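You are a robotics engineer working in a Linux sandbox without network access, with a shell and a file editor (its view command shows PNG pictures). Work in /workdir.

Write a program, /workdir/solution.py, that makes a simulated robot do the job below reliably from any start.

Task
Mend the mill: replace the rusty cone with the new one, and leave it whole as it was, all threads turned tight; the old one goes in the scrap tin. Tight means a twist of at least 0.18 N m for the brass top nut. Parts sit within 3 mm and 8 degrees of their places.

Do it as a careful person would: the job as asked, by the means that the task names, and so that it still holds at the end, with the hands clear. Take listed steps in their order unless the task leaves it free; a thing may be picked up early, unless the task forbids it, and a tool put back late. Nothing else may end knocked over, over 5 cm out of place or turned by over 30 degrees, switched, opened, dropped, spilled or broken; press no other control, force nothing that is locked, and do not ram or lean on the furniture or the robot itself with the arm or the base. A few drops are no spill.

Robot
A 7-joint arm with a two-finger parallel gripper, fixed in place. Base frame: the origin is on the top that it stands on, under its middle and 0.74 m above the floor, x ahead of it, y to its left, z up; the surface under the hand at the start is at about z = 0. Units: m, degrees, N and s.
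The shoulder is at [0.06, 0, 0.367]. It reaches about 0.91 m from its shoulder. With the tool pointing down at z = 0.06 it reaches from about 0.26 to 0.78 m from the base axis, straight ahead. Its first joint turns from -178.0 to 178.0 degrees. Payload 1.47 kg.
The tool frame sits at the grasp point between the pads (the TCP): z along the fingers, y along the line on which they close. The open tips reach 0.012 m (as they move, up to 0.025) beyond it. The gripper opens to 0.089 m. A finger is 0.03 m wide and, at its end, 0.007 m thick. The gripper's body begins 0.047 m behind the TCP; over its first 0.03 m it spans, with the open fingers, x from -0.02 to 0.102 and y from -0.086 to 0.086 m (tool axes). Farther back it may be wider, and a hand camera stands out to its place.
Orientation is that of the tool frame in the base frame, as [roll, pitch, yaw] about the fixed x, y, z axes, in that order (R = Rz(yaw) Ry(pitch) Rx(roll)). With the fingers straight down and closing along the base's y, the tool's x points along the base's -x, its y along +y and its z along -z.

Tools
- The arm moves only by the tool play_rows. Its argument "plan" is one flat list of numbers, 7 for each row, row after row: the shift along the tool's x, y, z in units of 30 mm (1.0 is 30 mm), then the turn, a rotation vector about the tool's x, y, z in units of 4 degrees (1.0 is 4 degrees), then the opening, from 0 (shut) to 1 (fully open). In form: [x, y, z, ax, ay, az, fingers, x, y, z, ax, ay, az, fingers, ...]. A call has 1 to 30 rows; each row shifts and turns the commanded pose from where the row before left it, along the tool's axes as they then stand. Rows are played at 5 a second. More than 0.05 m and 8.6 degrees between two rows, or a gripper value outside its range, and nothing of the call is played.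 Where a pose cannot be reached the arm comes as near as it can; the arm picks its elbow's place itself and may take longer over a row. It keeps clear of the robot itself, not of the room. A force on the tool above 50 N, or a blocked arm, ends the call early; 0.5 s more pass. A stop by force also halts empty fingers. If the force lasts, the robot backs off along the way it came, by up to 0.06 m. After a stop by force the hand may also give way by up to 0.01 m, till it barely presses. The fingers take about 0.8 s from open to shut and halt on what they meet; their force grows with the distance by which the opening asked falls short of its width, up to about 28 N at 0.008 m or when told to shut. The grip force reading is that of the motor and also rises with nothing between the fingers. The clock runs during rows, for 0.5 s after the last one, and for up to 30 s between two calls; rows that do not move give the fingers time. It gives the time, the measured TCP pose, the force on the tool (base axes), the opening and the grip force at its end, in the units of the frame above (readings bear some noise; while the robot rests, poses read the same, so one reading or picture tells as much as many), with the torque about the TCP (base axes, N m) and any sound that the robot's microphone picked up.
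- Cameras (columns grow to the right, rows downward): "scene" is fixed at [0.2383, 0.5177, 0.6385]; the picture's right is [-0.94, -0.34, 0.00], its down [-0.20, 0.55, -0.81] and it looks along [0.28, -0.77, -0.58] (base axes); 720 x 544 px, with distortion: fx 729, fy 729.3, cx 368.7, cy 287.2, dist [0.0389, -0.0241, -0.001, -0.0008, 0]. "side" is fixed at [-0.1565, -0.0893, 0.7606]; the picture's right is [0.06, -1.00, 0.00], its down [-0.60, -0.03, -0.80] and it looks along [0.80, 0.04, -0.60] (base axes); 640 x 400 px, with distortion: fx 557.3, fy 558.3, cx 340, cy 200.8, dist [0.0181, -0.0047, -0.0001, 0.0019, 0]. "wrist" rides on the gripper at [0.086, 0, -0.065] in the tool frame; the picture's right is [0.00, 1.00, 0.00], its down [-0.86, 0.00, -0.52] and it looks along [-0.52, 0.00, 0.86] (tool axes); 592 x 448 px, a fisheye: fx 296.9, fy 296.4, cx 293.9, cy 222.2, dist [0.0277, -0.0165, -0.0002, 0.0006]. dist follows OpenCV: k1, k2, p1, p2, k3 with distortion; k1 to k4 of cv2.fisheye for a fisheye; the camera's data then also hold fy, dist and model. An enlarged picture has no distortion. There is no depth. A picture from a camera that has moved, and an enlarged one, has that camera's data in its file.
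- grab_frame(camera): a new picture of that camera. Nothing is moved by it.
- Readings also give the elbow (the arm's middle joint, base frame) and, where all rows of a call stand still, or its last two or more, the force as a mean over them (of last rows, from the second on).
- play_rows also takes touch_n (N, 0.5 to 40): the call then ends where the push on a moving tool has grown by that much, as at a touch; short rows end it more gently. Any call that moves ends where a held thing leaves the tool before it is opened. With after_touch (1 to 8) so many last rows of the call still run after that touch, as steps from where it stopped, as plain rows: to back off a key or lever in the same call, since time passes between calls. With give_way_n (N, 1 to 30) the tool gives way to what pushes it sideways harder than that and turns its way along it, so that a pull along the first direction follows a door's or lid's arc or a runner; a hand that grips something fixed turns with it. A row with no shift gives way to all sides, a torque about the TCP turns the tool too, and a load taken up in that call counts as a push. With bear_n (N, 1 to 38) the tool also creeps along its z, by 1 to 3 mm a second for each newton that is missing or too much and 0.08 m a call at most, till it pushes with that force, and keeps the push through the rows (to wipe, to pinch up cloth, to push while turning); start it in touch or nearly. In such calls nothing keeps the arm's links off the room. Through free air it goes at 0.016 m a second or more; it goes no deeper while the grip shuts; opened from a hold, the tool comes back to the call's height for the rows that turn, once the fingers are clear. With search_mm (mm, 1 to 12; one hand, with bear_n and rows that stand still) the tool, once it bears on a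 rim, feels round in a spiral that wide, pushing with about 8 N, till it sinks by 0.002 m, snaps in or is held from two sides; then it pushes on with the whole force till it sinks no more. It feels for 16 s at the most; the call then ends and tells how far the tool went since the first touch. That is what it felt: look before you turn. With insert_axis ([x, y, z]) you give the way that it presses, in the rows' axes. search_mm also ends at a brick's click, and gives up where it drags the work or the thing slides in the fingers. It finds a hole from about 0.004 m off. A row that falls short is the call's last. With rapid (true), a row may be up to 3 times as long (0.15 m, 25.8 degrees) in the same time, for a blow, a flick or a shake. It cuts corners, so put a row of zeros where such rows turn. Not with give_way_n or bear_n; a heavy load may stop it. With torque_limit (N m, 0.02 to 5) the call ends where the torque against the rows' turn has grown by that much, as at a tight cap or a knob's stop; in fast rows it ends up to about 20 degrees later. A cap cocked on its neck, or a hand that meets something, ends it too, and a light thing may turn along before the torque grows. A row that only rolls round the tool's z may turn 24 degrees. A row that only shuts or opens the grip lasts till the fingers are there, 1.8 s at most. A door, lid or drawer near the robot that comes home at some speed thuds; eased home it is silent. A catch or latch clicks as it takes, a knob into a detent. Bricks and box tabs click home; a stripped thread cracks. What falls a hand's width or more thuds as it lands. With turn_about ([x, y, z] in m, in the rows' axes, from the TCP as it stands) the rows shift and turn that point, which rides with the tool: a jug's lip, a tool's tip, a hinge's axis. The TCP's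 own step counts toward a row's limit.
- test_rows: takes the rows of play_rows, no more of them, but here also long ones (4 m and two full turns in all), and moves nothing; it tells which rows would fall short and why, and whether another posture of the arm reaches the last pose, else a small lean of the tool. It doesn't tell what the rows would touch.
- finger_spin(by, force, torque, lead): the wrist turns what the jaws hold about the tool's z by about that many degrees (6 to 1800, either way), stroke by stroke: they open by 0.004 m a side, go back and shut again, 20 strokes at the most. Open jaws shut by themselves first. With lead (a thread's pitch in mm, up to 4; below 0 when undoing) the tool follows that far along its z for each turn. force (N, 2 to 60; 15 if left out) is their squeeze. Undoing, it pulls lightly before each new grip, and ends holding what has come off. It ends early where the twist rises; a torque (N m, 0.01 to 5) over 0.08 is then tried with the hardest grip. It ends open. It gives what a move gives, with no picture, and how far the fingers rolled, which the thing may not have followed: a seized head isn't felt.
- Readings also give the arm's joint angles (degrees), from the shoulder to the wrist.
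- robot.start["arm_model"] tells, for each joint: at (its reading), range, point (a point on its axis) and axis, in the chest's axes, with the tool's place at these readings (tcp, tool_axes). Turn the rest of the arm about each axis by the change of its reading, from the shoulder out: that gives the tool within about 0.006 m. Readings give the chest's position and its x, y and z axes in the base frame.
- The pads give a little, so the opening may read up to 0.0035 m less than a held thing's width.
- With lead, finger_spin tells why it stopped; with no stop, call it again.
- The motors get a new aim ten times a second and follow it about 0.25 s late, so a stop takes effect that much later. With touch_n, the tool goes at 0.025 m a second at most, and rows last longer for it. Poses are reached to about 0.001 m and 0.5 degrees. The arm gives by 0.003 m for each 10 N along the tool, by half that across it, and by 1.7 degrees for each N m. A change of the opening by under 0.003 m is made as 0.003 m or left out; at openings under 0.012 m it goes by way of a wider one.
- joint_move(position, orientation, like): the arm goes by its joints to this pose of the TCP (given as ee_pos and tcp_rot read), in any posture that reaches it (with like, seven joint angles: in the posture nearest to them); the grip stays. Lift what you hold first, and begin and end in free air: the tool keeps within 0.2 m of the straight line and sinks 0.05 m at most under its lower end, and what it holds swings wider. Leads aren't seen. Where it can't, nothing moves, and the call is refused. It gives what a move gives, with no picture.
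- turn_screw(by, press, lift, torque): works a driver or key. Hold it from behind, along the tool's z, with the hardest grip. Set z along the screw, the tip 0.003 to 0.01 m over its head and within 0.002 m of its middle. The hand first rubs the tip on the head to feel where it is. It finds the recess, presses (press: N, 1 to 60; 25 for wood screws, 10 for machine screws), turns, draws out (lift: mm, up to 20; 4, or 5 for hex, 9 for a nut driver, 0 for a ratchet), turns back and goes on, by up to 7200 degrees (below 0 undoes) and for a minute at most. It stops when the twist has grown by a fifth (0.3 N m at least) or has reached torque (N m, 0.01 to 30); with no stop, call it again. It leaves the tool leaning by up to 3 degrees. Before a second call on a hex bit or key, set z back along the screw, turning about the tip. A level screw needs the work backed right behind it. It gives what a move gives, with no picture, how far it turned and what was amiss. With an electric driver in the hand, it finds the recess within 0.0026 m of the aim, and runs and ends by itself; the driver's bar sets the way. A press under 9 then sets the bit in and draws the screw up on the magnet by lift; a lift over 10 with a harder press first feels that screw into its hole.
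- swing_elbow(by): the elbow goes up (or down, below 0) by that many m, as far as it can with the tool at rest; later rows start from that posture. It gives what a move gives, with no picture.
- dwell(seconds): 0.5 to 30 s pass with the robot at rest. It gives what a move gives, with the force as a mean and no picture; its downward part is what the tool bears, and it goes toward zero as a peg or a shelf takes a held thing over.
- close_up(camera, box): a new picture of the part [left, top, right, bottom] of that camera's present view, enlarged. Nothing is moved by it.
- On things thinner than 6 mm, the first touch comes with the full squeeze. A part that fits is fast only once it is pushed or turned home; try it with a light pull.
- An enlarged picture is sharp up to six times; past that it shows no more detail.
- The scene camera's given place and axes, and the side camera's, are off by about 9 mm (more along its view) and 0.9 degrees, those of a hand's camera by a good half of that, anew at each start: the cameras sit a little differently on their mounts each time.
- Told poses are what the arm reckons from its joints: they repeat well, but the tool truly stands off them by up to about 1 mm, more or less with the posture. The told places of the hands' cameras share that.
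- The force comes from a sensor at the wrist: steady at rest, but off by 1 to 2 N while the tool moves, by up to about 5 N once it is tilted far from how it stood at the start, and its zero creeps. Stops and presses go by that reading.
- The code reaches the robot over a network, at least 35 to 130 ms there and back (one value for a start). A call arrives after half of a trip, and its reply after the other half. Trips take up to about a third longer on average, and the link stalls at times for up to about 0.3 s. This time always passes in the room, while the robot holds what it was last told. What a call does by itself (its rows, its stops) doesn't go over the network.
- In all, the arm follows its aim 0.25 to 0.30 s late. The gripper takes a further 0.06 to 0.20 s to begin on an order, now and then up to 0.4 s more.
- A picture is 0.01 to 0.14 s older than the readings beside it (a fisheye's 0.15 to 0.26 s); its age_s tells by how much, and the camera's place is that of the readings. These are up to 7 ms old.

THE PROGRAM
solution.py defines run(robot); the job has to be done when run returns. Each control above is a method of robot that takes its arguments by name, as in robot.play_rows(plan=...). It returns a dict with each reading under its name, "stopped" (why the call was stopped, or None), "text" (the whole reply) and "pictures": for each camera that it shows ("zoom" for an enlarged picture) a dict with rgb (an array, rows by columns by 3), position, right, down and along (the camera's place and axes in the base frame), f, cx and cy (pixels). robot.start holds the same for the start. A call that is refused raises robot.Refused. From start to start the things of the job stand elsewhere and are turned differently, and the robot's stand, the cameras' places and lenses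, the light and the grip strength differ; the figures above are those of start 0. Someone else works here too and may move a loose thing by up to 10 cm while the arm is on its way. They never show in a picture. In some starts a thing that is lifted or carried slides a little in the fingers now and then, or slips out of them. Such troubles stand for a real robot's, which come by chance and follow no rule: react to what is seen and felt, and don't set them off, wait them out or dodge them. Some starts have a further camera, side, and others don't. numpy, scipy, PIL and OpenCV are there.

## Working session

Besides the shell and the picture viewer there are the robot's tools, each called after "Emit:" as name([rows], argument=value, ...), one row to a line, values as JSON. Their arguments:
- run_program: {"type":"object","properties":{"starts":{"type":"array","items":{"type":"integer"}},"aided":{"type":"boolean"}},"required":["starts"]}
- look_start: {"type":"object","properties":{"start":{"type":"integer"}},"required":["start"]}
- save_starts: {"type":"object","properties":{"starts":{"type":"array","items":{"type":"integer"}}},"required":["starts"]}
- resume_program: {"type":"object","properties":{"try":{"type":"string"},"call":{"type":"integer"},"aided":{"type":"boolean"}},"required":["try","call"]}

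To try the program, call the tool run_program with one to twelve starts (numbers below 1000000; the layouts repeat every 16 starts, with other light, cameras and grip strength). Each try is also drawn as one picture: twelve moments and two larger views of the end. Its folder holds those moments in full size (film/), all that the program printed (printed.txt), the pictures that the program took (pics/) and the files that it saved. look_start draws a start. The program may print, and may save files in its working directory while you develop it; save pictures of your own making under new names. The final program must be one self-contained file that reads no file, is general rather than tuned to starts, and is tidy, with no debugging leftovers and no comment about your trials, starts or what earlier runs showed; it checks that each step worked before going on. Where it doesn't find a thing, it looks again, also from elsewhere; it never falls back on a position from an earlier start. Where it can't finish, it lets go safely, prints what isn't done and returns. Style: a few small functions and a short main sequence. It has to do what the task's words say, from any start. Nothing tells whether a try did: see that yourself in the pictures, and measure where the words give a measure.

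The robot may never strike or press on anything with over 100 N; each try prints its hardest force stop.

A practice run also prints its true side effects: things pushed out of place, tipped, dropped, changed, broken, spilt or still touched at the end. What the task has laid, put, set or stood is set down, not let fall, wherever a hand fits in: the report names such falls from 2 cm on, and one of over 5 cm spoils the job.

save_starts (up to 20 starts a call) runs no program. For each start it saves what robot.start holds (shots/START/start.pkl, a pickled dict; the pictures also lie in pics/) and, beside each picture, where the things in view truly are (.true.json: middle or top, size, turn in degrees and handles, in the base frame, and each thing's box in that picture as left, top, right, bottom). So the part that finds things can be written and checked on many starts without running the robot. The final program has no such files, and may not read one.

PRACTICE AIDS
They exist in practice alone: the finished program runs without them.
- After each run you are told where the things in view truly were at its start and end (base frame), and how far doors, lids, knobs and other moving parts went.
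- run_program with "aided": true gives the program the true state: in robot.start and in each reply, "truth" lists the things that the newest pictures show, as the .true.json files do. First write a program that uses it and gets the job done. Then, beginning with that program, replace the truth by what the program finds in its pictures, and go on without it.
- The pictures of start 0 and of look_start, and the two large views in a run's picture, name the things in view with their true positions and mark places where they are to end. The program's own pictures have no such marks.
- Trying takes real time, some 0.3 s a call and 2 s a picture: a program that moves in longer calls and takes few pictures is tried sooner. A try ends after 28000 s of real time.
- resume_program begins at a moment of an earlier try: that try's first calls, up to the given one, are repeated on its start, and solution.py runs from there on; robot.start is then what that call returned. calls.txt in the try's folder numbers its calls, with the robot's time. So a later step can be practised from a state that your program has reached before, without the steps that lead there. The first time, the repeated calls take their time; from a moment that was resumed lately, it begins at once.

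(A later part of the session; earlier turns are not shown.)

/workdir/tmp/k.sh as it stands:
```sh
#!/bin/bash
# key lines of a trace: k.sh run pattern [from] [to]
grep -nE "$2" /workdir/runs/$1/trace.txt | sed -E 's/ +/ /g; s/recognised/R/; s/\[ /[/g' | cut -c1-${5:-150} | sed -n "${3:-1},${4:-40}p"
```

```bash
cd /workdir && tmp/k.sh 021_start52 '== (put_a|scrap|tight|surv|rumm|back)|!!|see_held|see_on_shaft|bear_n|plan_grasp top|recognised (top|mill)' 8 100 150 | awk '/R mill/{k=$8$9; if(k==p) next; p=k} {print}' | cut -c1-140 | head -90
```

```text
48: R mill True like 0.78 tint [14 7] [389. -563.6 86.1] y0.3 t0.0 err [-1. 0.4 5.1] y-89 t0
56: see_on_shaft top nut like 0.74 dz0.2 [389. -563.6 161.8] y0.0 t0.0 err [-1. 0.4 0.8] y-89 t0
57: plan_grasp top nut t0 y-240 l-0 pt[0. 0. 7.] w26 at[0. 0. 20.]
69:!! EMULATED DROP
70:!! TROUBLE the part slipped out of the fingers
71:== back_off cpu14 mb277
75:== survey top nut cpu14 mb277
76:== rummage top nut cpu14 mb277
79: R mill True like 0.72 tint [13 7] [384.3 -552.1 80.5] y0.0 t0.0 err [-0.7 -0.1 -0.5] y-90 t0
90: see_on_shaft top nut like 0.32 dzNone None 
91: R top nut True like 0.59 tint [32 77] [365.4 -570.3 115.5] y-122.3 t36.1 err [-3.6 -4.3 7.5] y17 t140
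92: R top nut True like 0.54 tint [31 75] [365.5 -568.5 117.6] y154.3 t15.0 err [-3.5 -2.5 9.6] y17 t140
93: R top nut True like 0.54 tint [31 76] [366.3 -569.7 115.8] y-61.7 t23.9 err [-2.7 -3.7 7.8] y17 t140
94: R top nut True like 0.58 tint [32 77] [365.4 -570.3 115.5] y-122.4 t36.2 err [-3.6 -4.3 7.5] y17 t140
95: R top nut True like 0.55 tint [32 77] [366.5 -570.1 115.2] y-51.4 t25.1 err [-2.5 -4.1 7.2] y17 t140
96: R top nut True like 0.54 tint [31 77] [364.9 -568.6 116. ] y149.6 t15.0 err [-4.1 -2.6 8. ] y17 t140
97: R top nut True like 0.50 tint [31 77] [363.2 -565.3 109.8] y150.0 t74.6 err [-5.8 0.7 1.8] y17 t140
98: R top nut True like 0.47 tint [32 77] [365.1 -571.6 112.8] y34.1 t108.0 err [-3.9 -5.6 4.8] y17 t140
99: R top nut True like 0.52 tint [31 74] [366.3 -565.1 111.6] y60.0 t30.2 err [-2.7 0.9 3.6] y17 t140
100: R top nut True like 0.53 tint [31 74] [366.3 -565.1 111.6] y60.0 t30.1 err [-2.7 0.9 3.6] y17 t140
102: plan_grasp top nut t36 None
103:== put_aside crank cpu28 mb285
114: see_on_shaft crank like 0.69 dz1.9 [385. -586. 153.] y-88.9 t6.7 err [-1. 1. 1.] y-88 t8
124: see_held crank True like 0.68 [-1. -0. 26.7] lean 8.1 err [-0.4 0.4 -0.7] y-142 t7
133:== survey top nut cpu38 mb285
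144: R top nut False like 0.23 tint [30 33] [458.9 -567.9 13. ] y6.2 t90.0 err [88.9 -2.9 -94. ] y20 t140
149: R top nut False like 0.31 tint [29 22] [440.2 -597.3 10.6] y0.0 t0.0 err [70.2 -32.3 -96.4] y20 t140
150:== rummage top nut cpu51 mb285
161: see_on_shaft top nut like 0.10 dzNone None 
162: R top nut True like 0.71 tint [31 78] [366.3 -569.2 115.6] y-115.7 t38.3 err [-3.7 -4.2 8.6] y20 t140
163: R top nut True like 0.71 tint [31 77] [366.3 -569.2 115.5] y-128.7 t38.2 err [-3.7 -4.2 8.5] y20 t140
164: R top nut True like 0.58 tint [33 78] [368.6 -570.1 111.3] y-103.8 t77.9 err [-1.4 -5.1 4.3] y20 t140
165: R top nut True like 0.68 tint [31 78] [366.3 -569.4 115.3] y-104.4 t36.5 err [-3.7 -4.4 8.3] y20 t140
166: R top nut True like 0.71 tint [31 78] [366.2 -569.3 115.5] y-120.1 t36.6 err [-3.8 -4.3 8.5] y20 t140
167: R top nut True like 0.70 tint [31 78] [366.2 -569.2 115.4] y-131.7 t38.7 err [-3.8 -4.2 8.4] y20 t140
168: R top nut True like 0.67 tint [32 76] [369.4 -564.1 108. ] y-118.6 t141.5 err [-0.6 0.9 1. ] y20 t140
169: R top nut True like 0.68 tint [32 77] [369.3 -564.1 108. ] y-113.8 t141.7 err [-0.7 0.9 1. ] y20 t140
170: R top nut True like 0.53 tint [31 77] [365.9 -567.3 116.7] y153.5 t17.0 err [-4.1 -2.3 9.7] y20 t140
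171: R top nut True like 0.69 tint [31 78] [366.2 -569.3 115.2] y-122.3 t36.1 err [-3.8 -4.3 8.2] y20 t140
172: plan_grasp top nut t38 y45 l21 pt[0. 0. 7.] w26 at[10. 0. 22.]
173:== put_aside top nut cpu62 mb308
174: plan_grasp top nut t38 y45 l21 pt[0. 0. 7.] w26 at[10. 0. 22.]
182:!! EMULATED DROP
183:!! TROUBLE the part slipped out of the fingers
184:== back_off cpu63 mb308
188:== survey top nut cpu63 mb308
189:== rummage top nut cpu63 mb308
192: R mill True like 0.77 tint [14 8] [385.2 -550.9 80.5] y0.2 t0.0 err [-0.8 0.1 -0.5] y-89 t0
200: see_on_shaft top nut like 0.09 dzNone None 
201: R top nut True like 0.66 tint [33 72] [365.3 -563.9 107. ] y65.7 t151.1 err [0.3 2.1 -1. ] y9 t141
202: R top nut True like 0.62 tint [31 76] [364.1 -562.3 114.3] y180.0 t27.9 err [-0.9 3.7 6.3] y9 t141
203: R top nut True like 0.65 tint [31 75] [364.4 -562.5 114.1] y152.2 t19.6 err [-0.6 3.5 6.1] y9 t141
204: R top nut True like 0.62 tint [32 74] [365. -563.9 115. ] y-118.7 t17.1 err [-0. 2.1 7. ] y9 t141
205: R top nut True like 0.64 tint [31 75] [364.4 -562.4 113.9] y-152.0 t19.1 err [-0.6 3.6 5.9] y9 t141
206: R top nut True like 0.66 tint [33 75] [364.4 -565.2 108.5] y56.4 t143.2 err [-0.6 0.8 0.5] y9 t141
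207: R top nut True like 0.67 tint [31 75] [364.3 -562.5 114.2] y-149.4 t18.7 err [-0.7 3.5 6.2] y9 t141
208: R top nut True like 0.64 tint [31 76] [364.8 -562.4 113.8] y-0.0 t14.1 err [-0.2 3.6 5.8] y9 t141
209: R top nut True like 0.61 tint [33 71] [366.8 -565. 115.4] y-54.5 t33.8 err [1.8 1. 7.4] y9 t141
210: R top nut True like 0.63 tint [31 77] [364.1 -562.3 114.4] y180.0 t31.4 err [-0.9 3.7 6.4] y9 t141
212: plan_grasp top nut t19 y-152 l-21 pt[0. 0. 7.] w26 at[-10. 0. 20.]
213:== put_aside top nut cpu75 mb308
214: plan_grasp top nut t19 y-152 l-21 pt[0. 0. 7.] w26 at[-10. 0. 20.]
224: see_held top nut True like 0.38 [-10.8 0.6 25.9] lean 2.7 err [2.1 2.5 6.4] y3 t121
231:== survey top nut cpu77 mb308
244: R top nut True like 0.66 tint [36 79] [75.9 -435.1 10.6] y-0.0 t0.0 err [1.9 2.9 -1.4] y3 t126
247: R top nut True like 0.50 tint [42 93] [77.5 -430.9 10.6] y8.0 t0.0 err [3.5 7.1 -1.4] y3 t126
250: R top nut True like 0.53 tint [42 93] [77.3 -431.5 10.6] y-0.0 t0.0 err [3.3 6.5 -1.4] y3 t126
251:== scrap rusty cone cpu89 mb308
255: R mill True like 0.81 tint [13 6] [385.1 -550.8 80.5] y0.2 t0.0 err [-0.9 0.2 -0.5] y-89 t0
263: see_on_shaft rusty cone like 0.65 dz1.0 [385.4 -550.8 113. ] y-0.0 t0.0 err [-0.6 0.2 1. ] y-116 t0
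276: see_held rusty cone True like 0.80 [-0.6 -0. 52.8] lean 0.2 err [-1. -0.6 1.2] y-13 t0
311: R mill True like 0.92 tint [8 6] [385.2 -551.3 80.5] y0.4 t0.0 err [-0.8 -0.3 -0.5] y-89 t0
315: see_held new cone True like 0.62 [-0.4 -0.1 51.7] lean -0.3 err [0.2 1. 1. ] y-159 t0
322: R mill True like 0.80 tint [9 7] [383.7 -550.4 80.5] y0.3 t0.0 err [-2.3 0.6 -0.5] y-89 t0
330: see_on_shaft new cone like 0.28 dz0.1 [383.8 -550.5 112.1] y0.0 t0.0 err [-2.2 1.5 0.1] y-159 t0
349: R mill True like 0.80 tint [9 6] [385.6 -551.4 80.5] y0.2 t0.0 err [-0.4 -0.4 -0.5] y-89 t0
353: see_held crank True like 0.70 [-0.3 0. 25.4] lean -0.8 err [-0.3 0.2 1.4] y-89 t0
360: R mill True like 0.66 tint [9 7] [384.6 -550.6 80.5] y0.3 t0.0 err [-1.4 0.4 -0.5] y-89 t0
368: see_on_shaft crank like 0.59 dz2.8 [385.4 -584.6 153.6] y-89.2 t7.4 err [-1.6 1.4 1.6] y-88 t7
371: plan_grasp top nut t0 y-255 l-0 pt[0. 0. 7.] w26 at[0. 0. 20.]
374: R top nut True like 0.67 tint [41 79] [75.8 -436.3 10.6] y-4.0 t0.0 err [1.8 1.7 -1.4] y3 t126
375: plan_grasp top nut t0 y-259 l-0 pt[0. 0. 7.] w26 at[0. 0. 20.]
378: R top nut True like 0.71 tint [41 79] [75.5 -436.3 10.6] y-12.0 t0.0 err [1.5 1.7 -1.4] y3 t126
379: plan_grasp top nut t0 y-267 l-0 pt[0. 0. 7.] w26 at[0. 0. 20.]
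382: R top nut True like 0.65 tint [38 82] [74.7 -436.5 10.6] y-8.0 t0.0 err [0.7 1.5 -1.4] y3 t126
383: plan_grasp top nut t0 y-263 l-0 pt[0. 0. 7.] w26 at[0. 0. 20.]
394: see_held top nut False like 0.22 [-0.2 0. 26. ] lean 0.2 err [2.8 1.6 -3.5] y-1 t129
395:!! TROUBLE the top nut did not go on the shaft
396:== back_off cpu103 mb327
```

```bash
cd /workdir && tmp/k.sh 021_start54 '== (put_a|put_on new|scrap|tight|surv|rumm|back|check)|!!|see_held|bear_n|plan_grasp rusty|recognised (rusty)|left the' 4 60 150; echo; grep -n -B9 "met something" runs/021_start53/trace.txt | grep -v " pic " | sed -E 's/ +/ /g; s/j \[[^]]*\]//' | cut -c1-170;  grep -n "plan_grasp crank" runs/021_start53/trace.txt | sed -E 's/ +/ /g'
```

```text
58:== put_aside top nut cpu19 mb445
82:!! EMULATED DROP
83:!! TROUBLE the part slipped out of the fingers
84:== back_off cpu20 mb445
88:== survey top nut cpu20 mb445
89:== rummage top nut cpu20 mb445
115:== put_aside crank cpu34 mb445
136: see_held crank True like 0.69 [-1.7 0. 27.9] lean 9.4 err [0.2 -0.1 -2.1] y-167 t6
145:== scrap rusty cone cpu44 mb445
158: plan_grasp rusty cone t0 y-240 l-0 pt[0. 0. 40.] w18 at[0. 0. 12.]
169:!! EMULATED DROP
170:!! TROUBLE the part slipped out of the fingers
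171:== back_off cpu45 mb445
175:== survey rusty cone cpu45 mb445
186: R rusty cone True like 0.87 tint [42 28] [124.1 -597.7 30. ] y0.0 t0.0 err [-0.9 0.3 0. ] y166 t0
188: plan_grasp rusty cone t0 y-255 l-0 pt[0. 0. 40.] w18 at[0. 0. 12.]
189:== scrap rusty cone cpu53 mb445
193: plan_grasp rusty cone t0 y-270 l-0 pt[0. 0. 40.] w18 at[0. 0. 12.]
196: R rusty cone True like 0.93 tint [41 27] [123.9 -597.6 30. ] y8.0 t0.0 err [-1.1 0.4 0. ] y166 t0
197: plan_grasp rusty cone t0 y-262 l-0 pt[0. 0. 40.] w18 at[0. 0. 12.]
200: R rusty cone True like 0.93 tint [42 27] [124.2 -597. 30. ] y0.0 t0.0 err [-0.8 1. 0. ] y166 t0
201: plan_grasp rusty cone t0 y-255 l-0 pt[0. 0. 40.] w18 at[0. 0. 12.]
212: see_held rusty cone True like 0.72 [0.8 0.1 51.5] lean -0.3 err [0.9 -0.2 -0. ] y73 t0
220: R rusty cone True like 0.90 tint [42 29] [120.3 -598. 30. ] y-85.5 t0.0 err [-0.7 -0. 0. ] y73 t0
221:== check_tin cpu54 mb445
227: R rusty cone True like 0.89 tint [42 28] [120.4 -597.9 30. ] y-93.5 t0.0 err [-0.6 0.1 0. ] y73 t0
228:== put_on new cone cpu54 mb445
253: see_held new cone False like 0.29 [1.4 -0.1 52.7] lean -0.3 err [0.4 2.1 18.8] y131 t0
254:!! TROUBLE the new cone did not go on the shaft
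255:== back_off cpu55 mb445
261: see_held new cone False like 0.28 [1.4 -0.1 52.7] lean -0.3 err [-2.6 -0.4 19.6] y-146 t0
272:== put_on new cone cpu56 mb445
293: see_held new cone True like 0.69 [0.8 0. 51.8] lean -0.2 err [-0.5 0.4 0.5] y-136 t0
325:232 686s play_r touch_n=15 [126. -394.6 56.8] y13 l-0 F [-0.2 -0.2 0. ] w0.0 j [-79 23 -1 142 1 15 86] stopped in row 2: the held thing left the t
326:!! TROUBLE the part slipped out of the fingers
327:== back_off cpu58 mb445
331:== survey crank cpu58 mb445
344:== put_on new cone cpu76 mb445
367: see_held crank True like 0.69 [-0.5 0. 25.3] lean 4.3 err [-0.6 -0.4 0.8] y-88 t5
404: see_held top nut True like 0.77 [-6.3 0.7 15.5] lean 111.6 err [0. 0.8 1.2] y118 t111
410:== survey top nut cpu87 mb445
445: see_held top nut True like 0.69 [-1.2 -0. 26.6] lean -0.0 err [-0. -0.2 1.2] y168 t0
449:== tighten cpu100 mb445
477:== check_tin cpu103 mb445
483: R rusty cone True like 0.90 tint [43 29] [120.3 -598.2 30. ] y-93.5 t0.0 err [-0.7 -0.2 0. ] y73 t0

297- plan_grasp crank t79 y-258 l21 pt[0. 0. 6.5] w24 at[-10. 0. 22.]
298-216 676s play_r [404.6 84. 249.8] y-258 l21 F [-0.4 -0.6 -0.3] w40.6  
299-217 678s play_r [403.6 83.9 75.9] y-258 l21 F [-0.4 -0.4 -0.3] w40.6  
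301- recognised crank True like 0.71 tint [81 23] [430.8 123.9 13.2] y26.2 t79.2 err [0.8 0.9 0.2] y26 t76
302- plan_grasp crank t79 y-258 l21 pt[0. 0. 6.5] w24 at[-10. -0. 22.]
303-219 679s play_r [403.6 84.4 76.1] y-258 l21 F [-0.2 -0.3 -0.1] w40.6  
304-220 682s play_r touch_n=6 [401.5 99.9 36.9] y-258 l21 F [-0.7 -0.2 0.6] w40.6  stopped in row 3: the force on the tool changed by as much as was asked; the commanded 
305-221 683s play_r [403.8 83.5 76.2] y-258 l21 F [-0.5 -0.4 -0.1] w40.6  
306:!! TROUBLE the fingers met something on their way to the crank
--
331- plan_grasp crank t79 y-78 l-21 pt[0. 0. 6.5] w24 at[10. 0. 22.]
332-237 737s play_r [403.6 82.8 248.9] y-78 l-21 F [-0.3 -0.4 -0.3] w40.2  
333-238 739s play_r [404.2 83.2 75.9] y-78 l-21 F [-0.4 -0.7 0.3] w40.2  
335- recognised crank True like 0.82 tint [76 19] [431.5 122.5 13.2] y26.5 t79.2 err [ 1.5 -0.5 0.2] y26 t76
336- plan_grasp crank t79 y-78 l-21 pt[0. 0. 6.5] w24 at[10. 0. 22.]
337-240 740s play_r [403.9 82.3 75.9] y-78 l-21 F [-0.4 -0.4 -0.1] w40.2  
338-241 743s play_r touch_n=6 [400.8 96.3 36.5] y-78 l-21 F [-1.2 -1.4 1.6] w40.2  stopped in row 2: the force on the tool changed by as much as was asked; the commanded 
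339-242 744s play_r [404.8 83.1 76.8] y-78 l-21 F [-0.3 -0.5 -0.4] w40.2  
340:!! TROUBLE the fingers met something on their way to the crank
91: plan_grasp crank t7 y-206 l-0 pt[0. 0. 6.5] w24 at[ 0. 0. 20.]
293: plan_grasp crank t79 y-258 l21 pt[0. 0. 6.5] w24 at[-10. -0. 22.]
297: plan_grasp crank t79 y-258 l21 pt[0. 0. 6.5] w24 at[-10. 0. 22.]
302: plan_grasp crank t79 y-258 l21 pt[0. 0. 6.5] w24 at[-10. -0. 22.]
327: plan_grasp crank t79 y-78 l-21 pt[0. 0. 6.5] w24 at[10. 0. 22.]
331: plan_grasp crank t79 y-78 l-21 pt[0. 0. 6.5] w24 at[10. 0. 22.]
336: plan_grasp crank t79 y-78 l-21 pt[0. 0. 6.5] w24 at[10. 0. 22.]
363: plan_grasp crank t79 y-258 l14 pt[0. 0. 6.5] w24 at[-10. 0. 22.]
367: plan_grasp crank t79 y-258 l14 pt[0. 0. 6.5] w24 at[-10. 0. 22.]
372: plan_grasp crank t79 y-258 l14 pt[0. 0. 6.5] w24 at[-10. 0. 22.]
402: plan_grasp crank t0 y-193 l-0 pt[0. 0. 6.5] w24 at[ 0. 0. 20.]
406: plan_grasp crank t0 y-193 l-0 pt[0. 0. 6.5] w24 at[ 0. 0. 20.]
411: plan_grasp crank t0 y-193 l-0 pt[0. 0. 6.5] w24 at[ 0. 0. 20.]
```

```bash
cd /workdir && wc -l src/*.py && cat src/a_head.py src/e_arm.py
```

```text
   71 src/a_head.py
   57 src/b_shape.py
   14 src/c_models.py
  148 src/d_vision.py
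  147 src/e_arm.py
  335 src/f_find.py
  211 src/g_grasp.py
  220 src/h_job.py
 1203 total
"""Mend the mill: take off nut, crank and rusty cone, fit the new cone, and put it together again."""
from collections import namedtuple
from dataclasses import dataclass
from itertools import islice, product

import cv2
import numpy as np
from scipy import ndimage
from scipy.spatial.transform import Rotation

MM = 0.001
X, Y, Z = np.eye(3)
Pose = namedtuple("Pose", "p R")


class Trouble(Exception):
    """A step did not work out."""


def turn(axis, degrees):
    return Rotation.from_rotvec(np.radians(degrees) * np.asarray(axis)).as_matrix()


def chain(a, b):
    return Pose(a.p + a.R @ b.p, a.R @ b.R)


def inverse(pose):
    return Pose(-pose.p @ pose.R, pose.R.T)


def placed(points, pose):
    return pose.p + points @ pose.R.T


def about(point, R, place=0 * Z):
    """The pose with axes R that has the shape's point at the place."""
    return Pose(place - R @ point, R)


def unit(v):
    return v / (np.linalg.norm(v, axis=-1, keepdims=True) + 1e-12)


def heading(v):
    return np.degrees(np.arctan2(v[1], v[0]))


def wrap(degrees):
    return (degrees + 180) % 360 - 180


def tilt(pose):
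    return np.degrees(np.arccos(np.clip(pose.R[2, 2], -1, 1)))


def at(p, z):
    return np.array([p[0], p[1], z])


def apart(a, b):
    """The level distance between points."""
    return np.linalg.norm((a - b)[..., :2], axis=-1)


def fan(count):
    """Level unit vectors, evenly all round."""
    angle = np.arange(count) * 2 * np.pi / count
    return np.c_[np.cos(angle), np.sin(angle), 0 * angle]


# ---------------------------------------------------------------- the arm

TRAVEL = 0.25  # the tool's height at which a held part passes over everything
WIDEST = 0.089
SHOULDER = np.array([0.06, 0, 0.367])


def down(yaw, lean=0.0):
    """Tool axes with the fingers down and the camera looking along yaw; a lean below 0 raises the camera."""
    return turn(Z, yaw) @ turn(Y, -lean) @ np.diag([-1.0, 1, -1])


def overhead(p, by, height=TRAVEL):
    """The tool over the point, with the camera looking so many degrees to the left of outward."""
    return Pose(at(p, height), down(heading(p) + by))


def yaw_of(hand):
    return heading(hand.R[:, 1]) - 90


def twist(p, yaw):
    """About how far the last joint stands from the middle of its range, with the tool so placed."""
    return abs(wrap(yaw - heading(p) - 180))


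def in_reach(hand):
    x, y, z = (hand.p - SHOULDER) @ hand.R
    return np.hypot(np.hypot(x, y) - 0.076, z - 0.247) < 0.643


def pulled_in(hand):
    """The pose, brought toward the robot till the arm reaches it."""
    while not in_reach(hand):
        hand = Pose(hand.p + 0.002 * unit(at(SHOULDER - hand.p, 0)), hand.R)
    return hand


class Arm:
    def __init__(self, robot):
        self.robot, self.reply, self.mount = robot, robot.start, np.zeros(6)
        self.aim, self.opening = self.pose, WIDEST
        self.lens = self.look()

    @property
    def pose(self):
        angles = Rotation.from_euler("xyz", self.reply["tcp_rot"], degrees=True)
        return Pose(np.array(self.reply["ee_pos"]), angles.as_matrix())

    @property
    def gripping(self):
        return self.reply["grasp_force"] > 5 and self.reply["grip_width"] > 0.002

    @property
    def pushed(self):
        """The force on the tool, if it is more than the sensor's drift."""
        force = np.array(self.reply["contact_force"])
        return force * (np.linalg.norm(force) > 10)

    def call(self, control, **args):
        """Run a control of the robot; gives why it stopped, if it did."""
        self.reply = getattr(self.robot, control)(**args)
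        stopped = self.reply["stopped"] or ""
        if stopped or control in ("finger_spin", "joint_move") or "bear_n" in args:
            self.aim = self.pose
        if "left the tool" in stopped:
            raise Trouble("the part slipped out of the fingers")
        return stopped

    def play(self, poses, rest=1, **args):
        """Play rows straight through the poses; gives whether a touch that was asked for ended them."""
        rows, fingers = [], self.opening / WIDEST
        for goal in poses:
            shift, swing = chain(inverse(self.aim), goal)
            swing = Rotation.from_matrix(swing).as_rotvec(degrees=True)
            count = int(max(np.linalg.norm(shift) / 0.035, np.linalg.norm(swing) / 8)) + 1
            rows += [[*shift @ turn(swing, k / count) / count / 0.03, *swing / count / 4, fingers] for k in range(count)]
            self.aim = goal
        rows += [[0] * 6 + [fingers]] * rest
        for first in range(0, len(rows), 30):
            if stopped := self.call("play_rows", plan=np.ravel(rows[first:first + 30]).tolist(), **args):
                if not args:
                    raise Trouble(f"the arm was stopped: {stopped}")
                return True
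        return False

    def move(self, *poses, within=2 * MM, **args):
        """Play the poses, check the landing and make up for a small miss."""
        for _ in range(3):
            if self.play(poses, **args):
                return True
            probes = np.array([0.04 * X, 0.04 * Z])
            miss = np.linalg.norm(placed(probes, poses[-1]) - placed(probes, self.pose), axis=1).max()
            if miss < within:
                break
            self.aim, poses = self.pose, poses[-1:]
            if miss > 0.015 or self.pushed.any():
                break
        if miss > 0.005:
            raise Trouble("the arm did not get where it was sent")
        return False

    def shift(self, by, **args):
        return self.move(Pose(self.aim.p + by, self.aim.R), **args)

    def grip(self, opening):
        self.opening = opening
        self.play([], rest=2)

    def travel(self, goal):
        """Up, round the base and down to the pose, turning the way that the last joint has room for."""
        start, yaw = self.aim, yaw_of(self.aim)
        up, over = (at(p, max(p[2], TRAVEL)) for p in (start.p, goal.p))
        sweep = wrap(heading(over) - heading(up))
        wound = 180 - self.reply["joint angles"][6]
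        by = sweep + (yaw_of(goal) - heading(over)) % 360 - wound - wrap(yaw - heading(up) - wound)
        across = [Pose(turn(Z, sweep * share) @ (up + (over @ turn(Z, sweep) - up) * share), down(yaw + by * share))
                  for share in np.linspace(0, 1, 4)]
        self.move(*map(pulled_in, [Pose(up, start.R), *across, Pose(over, goal.R)]))
        if goal.p[2] < TRAVEL:
            self.move(pulled_in(goal))

    def go(self, goal):
        """Straight to a pose that is close by, else over the top."""
        near = apart(goal.p, self.aim.p) < 0.02 and np.trace(goal.R.T @ self.aim.R) > 2.8
        self.move(pulled_in(goal)) if near else self.travel(goal)

    def look(self, point=None, radius=None):
        """A new picture of the hand's camera, enlarged round the point if a radius is given."""
        if radius is None:
            return View(self.robot.grab_frame(camera="wrist")["pictures"]["wrist"], self.pose, self.mount)
        point = placed(point, chain(self.lens.hand, inverse(self.pose)))
        size = np.array(self.lens.tone.shape[1::-1])
        half = np.clip(radius * self.lens.picture["f"] / np.linalg.norm(point - self.lens.eye), 49, 200)
        centre = np.clip(self.lens.pixels(point), half, size - half)
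        reply = self.robot.close_up(camera="wrist", box=[int(v) for v in (*centre - half, *centre + half)])
        return View(reply["pictures"]["zoom"], self.pose, self.mount)

    def look_round(self, p, sides, point=None, radius=None):
        """Pictures with the tool at p and the camera on several sides."""
        views = []
        for by in sides:
            self.go(overhead(p, by, p[2]))
            views.append(self.look(point, radius))
        return views
```

```bash
cd /workdir && cat src/g_grasp.py src/h_job.py
```

```text
# ---------------------------------------------------------------- picking up and setting down

SLACK = 0.016  # how much wider than a part the fingers open
Grasp = namedtuple("Grasp", "hand point width opening")
OUTLINE = np.array([(105, 0, -47), (0, 60, -40), (0, -60, -40), (-62, 0, -80), (0, 0, -150), (0, 0, -230)]) * MM


def hand_boxes(opening):
    """Fingers, links, body and camera, each as (x from, x to, |y| from, |y| to, z up to) in the tool's axes."""
    h = opening / 2 / MM
    return MM * np.array([(-15, 15, h, h + 8, 24.5), (-15, 15, h, h + 16, 4), (-15, 15, h, h + 28, -10), (-15, 15, h, h + 42, -40),
                          (-38, 38, 0, 53, -47), (-62, 0, 0, 25, -80), (0, 105, 0, 18, -47)])


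def hand_depth(R, opening):
    """How far the hand reaches below the tool's point."""
    boxes = hand_boxes(opening)
    return -(R[2, 0] * boxes[:, :2] + R[2, 2] * boxes[:, 4:]).min()


def clearance(points, hand, opening):
    """How near the hand comes to the points on its way in along the fingers."""
    x, y, z = placed(points, inverse(hand)).T[:, :, None]
    x0, x1, y0, y1, z1 = hand_boxes(opening).T
    gaps = np.maximum([np.maximum(x0 - x, x - x1), np.maximum(y0 - abs(y), abs(y) - y1), z - z1], 0)
    return np.sqrt((gaps ** 2).sum(0).min(initial=1))


def obstacles(bench, part, p):
    """Points on the other things near p."""
    poses = [(thing, thing.pose) for thing in bench.loose()] + [(thing, seat_of(bench, thing)) for thing in bench.stack]
    points = np.vstack([placed(thing.shape.points, pose) for thing, pose in poses if thing is not part])
    return points[apart(points, p) < 0.3]


def seat_of(bench, part):
    mill, crank = bench.headings
    turned = wrap(4 * (heading(bench.mill.pose.R[:, 0]) - mill)) / 4
    return Pose(at(bench.mill.pose.p, part.seat), turn(Z, crank + turned))


def ease(bench, hand, opening, points):
    """How well the hand fits at this pose, in mm of clearance or the like; None where it doesn't."""
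    if not in_reach(hand) or twist(hand.p, yaw_of(hand)) > 135 or (gap := clearance(points, hand, opening)) < MM:
        return None
    outline = placed(OUTLINE, hand)
    if any(abs(placed(OUTLINE, bump) - outline).max() < 0.02 for bump in bench.bumps):
        return None
    crowding = np.maximum(0.04 - on_map(bench.room, outline), 0) @ (outline[:, 2] < 0.14)
    return (min(gap, 0.02) - crowding / 4) / MM


def lean_in(in_hand):
    """By how much a held part's axis leans toward the camera."""
    return np.degrees(np.arctan2(in_hand.R[0, 2], -in_hand.R[2, 2]))


def on_mill(part):
    return part.middle[2] > 0.07


def grasps(bench, part, grip, opening, plain):
    """Yield (cost, tool pose) for the grip: plain ones from straight above, or else leaning and offset ones too."""
    pose, (point, _, endwise) = part.pose, grip
    floor = TIN_FLOOR * within(bench.tin, part.middle, 0.045) + 1.5 * MM
    yaws = heading(pose.R[:, 0 if tilt(pose) < 15 else 2]) + np.arange(0, 360, 180 if plain and part is bench.crank else 15)
    ways = [(0, 0, 12 if part.shape is CONE else 20)] if plain else list(product(range(-35, 36, 7), range(-10, 11, 5), range(12, 23, 2)))
    for yaw in yaws:
        askew = abs(endwise - (down(yaw)[:, 1] @ pose.R[:, 2]) ** 2)
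        for lean, side, depth in ways if askew < 0.1 else ():
            hand = about(np.array([side, 0, depth]) * MM, down(yaw, lean), placed(np.multiply(point, MM), pose))
            if hand.p[2] - hand_depth(hand.R, opening) > floor:
                left = lean_in(chain(inverse(hand), pose))
                cost = abs(lean) / 5 if part is bench.old or endwise else max(left, -3 * left) / 2
                cost += depth + abs(side) + 200 * askew + twist(hand.p, yaw) / 40
                yield cost - 15 * (part is bench.crank and hand.R[:, 0] @ pose.R[:, 0] > 0.9), hand


def plan_grasp(bench, part):
    """The best way to take the part, as nearly along its axis as can be; None if there is none."""
    points, own = obstacles(bench, part, part.pose.p), placed(part.shape.points, part.pose)
    tiers = [(part.grips[0], SLACK, True)] if tilt(part.pose) < 15 else []
    tiers += product(part.grips, (SLACK, SLACK / 2), [False]) if part not in bench.stack else []
    for grip, slack, plain in tiers:
        best, choice, width = -np.inf, None, grip[1] * MM
        for cost, hand in sorted(grasps(bench, part, grip, width + slack, plain), key=lambda option: option[0]):
            if 20 - cost > best and clearance(own, hand, width + 3 * MM) > 0:
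                worth = ease(bench, hand, width + slack, points)
                if worth is not None and worth - cost > best:
                    best, choice = worth - cost, Grasp(hand, np.multiply(grip[0], MM), width, width + slack)
        if choice:
            return choice
    return None


def reach_for(bench, part):
    """Bring the open fingers round the part; gives the grasp."""
    def stand_off():
        nonlocal grasp
        if not (grasp := plan_grasp(bench, part)):
            part.pose = None
            raise Trouble(f"the fingers cannot get at the {part.name}")
        arm.opening = grasp.opening
        return Pose(grasp.hand.p - 0.05 * grasp.hand.R[:, 2], grasp.hand.R)

    arm, grasp = bench.arm, None
    if not on_mill(part):
        for other in bench.loose() if part.fell else ():
            if other is not bench.mill and 0 < apart(other.middle, part.middle) < 0.12:
                see_from_above(bench, other)
        locate(bench, part, lambda: Pose(at(part.middle, TRAVEL), down(yaw_of(stand_off()))))
        locate(bench, part, stand_off)
    arm.go(start := stand_off())
    if arm.move(grasp.hand, touch_n=6) and np.linalg.norm(arm.pose.p - grasp.hand.p) > 3 * MM:
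        arm.move(start)
        bench.bumps += [grasp.hand] * (part not in bench.stack)
        part.pose = None
        raise Trouble(f"the fingers met something on their way to the {part.name}")
    return grasp


def take_hold(bench, part, point):
    """Note how the gripped part sits in the hand, and lift it clear."""
    arm = bench.arm
    in_hand = chain(inverse(arm.pose), part.pose)
    bench.held, bench.pinch, bench.in_hand = part, point, Pose(in_hand.p - placed(point, in_hand)[1] * Y, in_hand.R)
    part.fell = False
    lift = SHAFT_TIP + 0.005 - part.pose.p[2] if part in bench.stack else 0.03
    if part in bench.stack:
        bench.stack.remove(part)
    if arm.shift(-lift * arm.aim.R[:, 2], touch_n=15):
        raise Trouble(f"the {part.name} does not come free")


def pick_up(bench, part):
    arm, grasp = bench.arm, reach_for(bench, part)
    arm.grip(0)
    if not arm.gripping or abs(arm.reply["grip_width"] - grasp.width) > 0.008:
        let_go(bench, grasp.opening)
        part.pose = None
        raise Trouble(f"the fingers did not get the {part.name}")
    take_hold(bench, part, grasp.point)


def see_held(bench):
    """Measure how far the held part has slid down or turned between the pads; gives whether that was clear."""
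    arm, part = bench.arm, bench.held
    if not arm.gripping:
        raise Trouble(f"the {part.name} is no longer in the fingers")
    hand = arm.pose
    guess = chain(hand, bench.in_hand)
    view, pinch = arm.look(placed(part.shape.middle, guess), part.shape.radius + 0.012), placed(bench.pinch, guess)
    guesses = [about(bench.pinch, turn(hand.R[:, 1], swing) @ guess.R @ turn(Z, yaw), pinch - slide * MM * Z) for slide, swing, yaw
               in product(range(-2, 13), range(-part.swing, part.swing + 1, 4), (-4, 0, 4) if part is bench.crank else (0,))]
    pose = max(guesses, key=lambda pose: likeness(part.shape, pose, [view]))
    pose = fit(part.shape, pose, [view], [0, 0, 0.003, 0, part.swing / 120, 0.1], pivot=Pose(bench.pinch, hand.R))
    if clear := likeness(part.shape, pose, [view]) > 0.3:
        bench.in_hand = chain(inverse(hand), pose)
    return clear


def free_places(bench):
    """The best few places to put a part: on bare table, away from its edge, near the mill and in easy reach."""
    places = MAP[::4, ::4].reshape(-1, 3)
    room = np.minimum(on_map(bench.room, places), 0.1)
    for thing in bench.loose():
        room = np.minimum(room, apart(places, thing.middle) - min(thing.shape.radius, 0.09))
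    worth = room + 0.15 * np.minimum(on_map(bench.inland, places), 0.2) - 0.1 * apart(places, bench.mill.pose.p)
    worth -= np.maximum(abs(apart(places, 0 * Z) - 0.51) - 0.13, 0)
    return places[np.argsort(-worth)[:40:3]]


def plan_set_down(bench, places, erect):
    """The tool's pose for setting the held part on the handiest of the places, upright if asked for."""
    arm, part, options = bench.arm, bench.held, []
    opening = arm.reply["grip_width"] + SLACK
    lean = np.clip(-lean_in(bench.in_hand), -60, 20) * (erect and abs(bench.in_hand.R[1, 2]) < 0.5)
    for (rank, place), by in product(enumerate(places), (70, 90, 110, 250, 270, 290)):
        R = down(heading(place) + by, lean)
        body = placed(part.shape.points, chain(Pose(0 * Z, R), bench.in_hand))
        hand = Pose(place - at(body.mean(0), min(body[:, 2].min(), -hand_depth(R, opening))), R)
        worth = ease(bench, Pose(hand.p + 2 * MM * Z, R), opening, obstacles(bench, part, place))
        if worth is not None:
            options.append((worth - rank / 2 - abs(wrap(yaw_of(hand) - yaw_of(arm.aim))) / 60, hand))
    if not options:
        raise Trouble(f"there is no room to put down the {part.name}")
    return max(options, key=lambda option: option[0])[1]


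def set_down(bench, places, erect=True):
    """Lower the held part till it touches, let go, and see where it is."""
    arm, part = bench.arm, bench.held
    arm.travel(Pose(at(places[0], TRAVEL), down(yaw_of(plan_set_down(bench, places, erect)))))
    drop = 0.03 if see_held(bench) else 0.08
    hand = plan_set_down(bench, places, erect)
    arm.travel(Pose(hand.p + drop * Z, hand.R))
    if not arm.shift(-(drop + 0.015) * Z, touch_n=3):
        raise Trouble(f"the {part.name} did not come down on anything")
    pose = chain(arm.pose, bench.in_hand)
    upright = Pose(at(pose.p, places[0][2]), turn(Z, heading(pose.R[:, 0])))
    part.pose = upright if max(tilt(pose), tilt(part.pose)) < 15 else None
    let_go(bench, arm.reply["grip_width"] + SLACK)
    locate(bench, part, lambda: Pose(at(part.middle, TRAVEL), down(yaw_of(hand))))


def let_go(bench, opening):
    bench.held = None
    bench.arm.grip(opening)
    bench.arm.shift(-0.05 * bench.arm.aim.R[:, 2])


# ---------------------------------------------------------------- the job

PITCH = 1.25  # of the nut's thread, in mm
TIGHT = 0.27  # N m
ATTEMPTS = 10


def straighten(arm):
    """Bring the arm into a plain posture with the elbow up, high over the table."""
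    way, high = heading(arm.pose.p), max(arm.pose.p[2], 0.38)
    arm.play([pulled_in(Pose(at(arm.aim.p, high), arm.aim.R))])
    arm.call("joint_move", position=at(turn(Z, way) @ X * 0.5, high).tolist(),
             orientation=[180, 0, wrap(way + 240)], like=[way, -10, 0, 120, 0, 70, 120])


def get_ready(bench):
    """Find the things, learn the camera and map the table."""
    if not bench.frames or abs(np.take(bench.arm.reply["joint angles"], [1, 2, 4])).max() > 80:
        straighten(bench.arm)
    while bench.missing():
        survey(bench, bench.missing()[0])
        if not bench.headings:
            calibrate(bench)
    if bench.room is None:
        map_table(bench)


def find_on_shaft(bench, part):
    part.pose = see_on_shaft(bench, part, view_shaft(bench))
    if not part.pose:
        if part is bench.stack[-1]:
            bench.stack.pop()
        raise Trouble(f"the {part.name} is not seen on the shaft")


def unscrew(bench):
    arm, nut = bench.arm, bench.nut
    point, hand, rise = reach_for(bench, nut).point, arm.aim, 0
    for _ in range(8):
        arm.call("finger_spin", by=-900, force=30, lead=-PITCH)
        rise = min(rise - arm.reply["fingers rolled"] / 360 * PITCH * MM, SHAFT_TIP - 0.002 - nut.pose.p[2])
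        if arm.gripping:
            arm.opening = 0
            nut.pose = Pose(nut.pose.p + (arm.pose.p[2] - hand.p[2]) * Z, nut.pose.R)
            return take_hold(bench, nut, point)
        arm.move(Pose(at(arm.pose.p, hand.p[2] + rise), down(yaw_of(arm.pose))))
    raise Trouble("the top nut does not come off")


def take(bench, part):
    """Have the part in the hand, from the shaft or from where it is."""
    if part in bench.stack:
        find_on_shaft(bench, part)
    unscrew(bench) if part in bench.stack and part is bench.nut else pick_up(bench, part)


def put_aside(bench, part):
    take(bench, part)
    set_down(bench, free_places(bench))


def strip(bench, count):
    """Take parts off the shaft till so many are left."""
    while len(bench.stack) > count:
        put_aside(bench, bench.stack[-1])


def gather(bench):
    """Take up the parts that have fallen on the mill or astray into the tin; what is in the way on the shaft comes off first."""
    for part in bench.nut, bench.crank, bench.new, bench.old:
        while part in bench.loose() and on_mill(part) and bench.stack and not plan_grasp(bench, part):
            strip(bench, len(bench.stack) - 1)
            survey(bench, part)
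        if part in bench.loose() and (on_mill(part) or in_tin(bench, part) and part is not bench.old):
            put_aside(bench, part)


def scrap(bench, part):
    """Put the part in the tin."""
    take(bench, part)
    see_from_above(bench, bench.tin)
    set_down(bench, [at(bench.tin.pose.p, TIN_FLOOR)], erect=False)
    check_tin(bench)


def in_tin(bench, part):
    return part in bench.loose() and within(bench.tin, part.middle, 0.042)


def check_tin(bench):
    see_from_above(bench, bench.tin)
    see_from_above(bench, bench.old)
    if not in_tin(bench, bench.old):
        raise Trouble("the rusty cone is not in the tin")


def over_shaft(bench, part, height):
    """The tool's pose that holds the part upright over the shaft, a crank turned as it was."""
    goal = Pose(at(bench.mill.pose.p, height), seat_of(bench, part).R)
    if part is not bench.crank:
        goal = Pose(goal.p, turn(Z, heading(goal.p) + 150 - yaw_of(chain(goal, inverse(bench.in_hand)))) @ goal.R)
    return chain(goal, inverse(bench.in_hand))


def fetch(bench, part):
    """Have the part in the hand so that it can go on the shaft; one that lies is stood up first."""
    for _ in range(4):
        take(bench, part)
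        hand = over_shaft(bench, part, SHAFT_TIP)
        if tilt(part.pose) < 15 and tilt(hand) > (165 if part is bench.new else 178) and not bench.pinch[0] and twist(hand.p, yaw_of(hand)) < 140:
            return
        set_down(bench, free_places(bench))
    raise Trouble(f"the {part.name} could not be stood up")


def lower_on_shaft(bench, part, height):
    """Lower the held part over the shaft till it rests; gives whether it got below the height."""
    arm = bench.arm
    see_mill(bench, yaw_of(over_shaft(bench, part, SHAFT_TIP)))
    arm.travel(over_shaft(bench, part, SHAFT_TIP + 0.025))
    if not see_held(bench):
        return False
    arm.move(over_shaft(bench, part, SHAFT_TIP + 0.005), within=MM)
    for _ in range(3):
        arm.shift((height - 0.008 - chain(arm.pose, bench.in_hand).p[2]) * Z, touch_n=6)
        if chain(arm.pose, bench.in_hand).p[2] < height:
            return True
        arm.play([], rest=5, bear_n=8, search_mm=3)
        see_held(bench)
    return False


def put_on(bench, part):
    """Put the part on the shaft, anew if it fell there, and see that it sits. The nut stays between the fingers."""
    if part in bench.stack and (part is bench.nut or not part.fell):
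        return
    fetch(bench, part)
    if not lower_on_shaft(bench, part, SHAFT_TIP - MM if part is bench.nut else part.seat + 4 * MM):
        raise Trouble(f"the {part.name} did not go on the shaft")
    bench.stack.append(part)
    if part is not bench.nut:
        let_go(bench, bench.arm.reply["grip_width"] + SLACK)
        check_seat(bench, part)


def tighten(bench):
    arm, nut = bench.arm, bench.nut
    if bench.held is not nut:
        find_on_shaft(bench, nut)
        reach_for(bench, nut)
    bench.held = None
    for _ in range(4):
        if stopped := arm.call("finger_spin", by=900, force=30, lead=PITCH, torque=TIGHT):
            break
    let_go(bench, 0.026 + SLACK)
    check_seat(bench, nut)
    if "torque asked for" not in stopped:
        raise Trouble("the top nut did not get tight")


def check_seat(bench, part):
    """A part that isn't down on its seat, or not turned as it was, is taken off again."""
    find_on_shaft(bench, part)
    off = chain(inverse(seat_of(bench, part)), part.pose)
    if off.p[2] > part.play * MM or part is bench.crank and abs(heading(off.R[:, 0])) > 7:
        strip(bench, bench.stack.index(part))
        raise Trouble(f"the {part.name} did not sit in its place")


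def mend(bench):
    get_ready(bench)
    gather(bench)
    if not in_tin(bench, bench.old) or bench.old.fell and plan_grasp(bench, bench.old):
        strip(bench, int(bench.old in bench.stack))
        scrap(bench, bench.old)
    for part in bench.new, bench.crank, bench.nut:
        put_on(bench, part)
    tighten(bench)
    check_seat(bench, bench.crank)
    check_tin(bench)


def back_off(bench):
    """After a trouble: go up, and put down a part that is still in the fingers."""
    arm = bench.arm
    arm.call("dwell", seconds=2)
    if bench.held and not arm.gripping:
        bench.held.pose, bench.held.fell, bench.held = None, True, None
    arm.play([pulled_in(Pose(at(arm.aim.p + 0.3 * MM * arm.pushed, max(arm.aim.p[2], TRAVEL)), arm.aim.R))])
    if bench.held:
        set_down(bench, free_places(bench))
    arm.grip(WIDEST)


def lay_down(bench):
    """The last resort for a held part: lower it right here till it touches, and let go."""
    if bench.held:
        bench.held.pose = None
        bench.arm.play([Pose(at(bench.arm.aim.p, 0.01), bench.arm.aim.R)], touch_n=3)
        let_go(bench, bench.arm.reply["grip_width"] + SLACK)
        back_off(bench)


def works(step, bench):
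    try:
        step(bench)
    except (Trouble, bench.arm.robot.Refused) as trouble:
        print("Trouble:", trouble)
        return False
    return True


def run(robot):
    bench = Bench(robot)
    for _ in range(ATTEMPTS):
        if works(mend, bench):
            return
        any(works(step, bench) for step in (back_off, back_off, lay_down))
    print("Not done: the mill is not confirmed whole and tight. On its shaft:", [part.name for part in bench.stack],
          "The rusty cone is", "in" if in_tin(bench, bench.old) else "not in", "the tin.")
```

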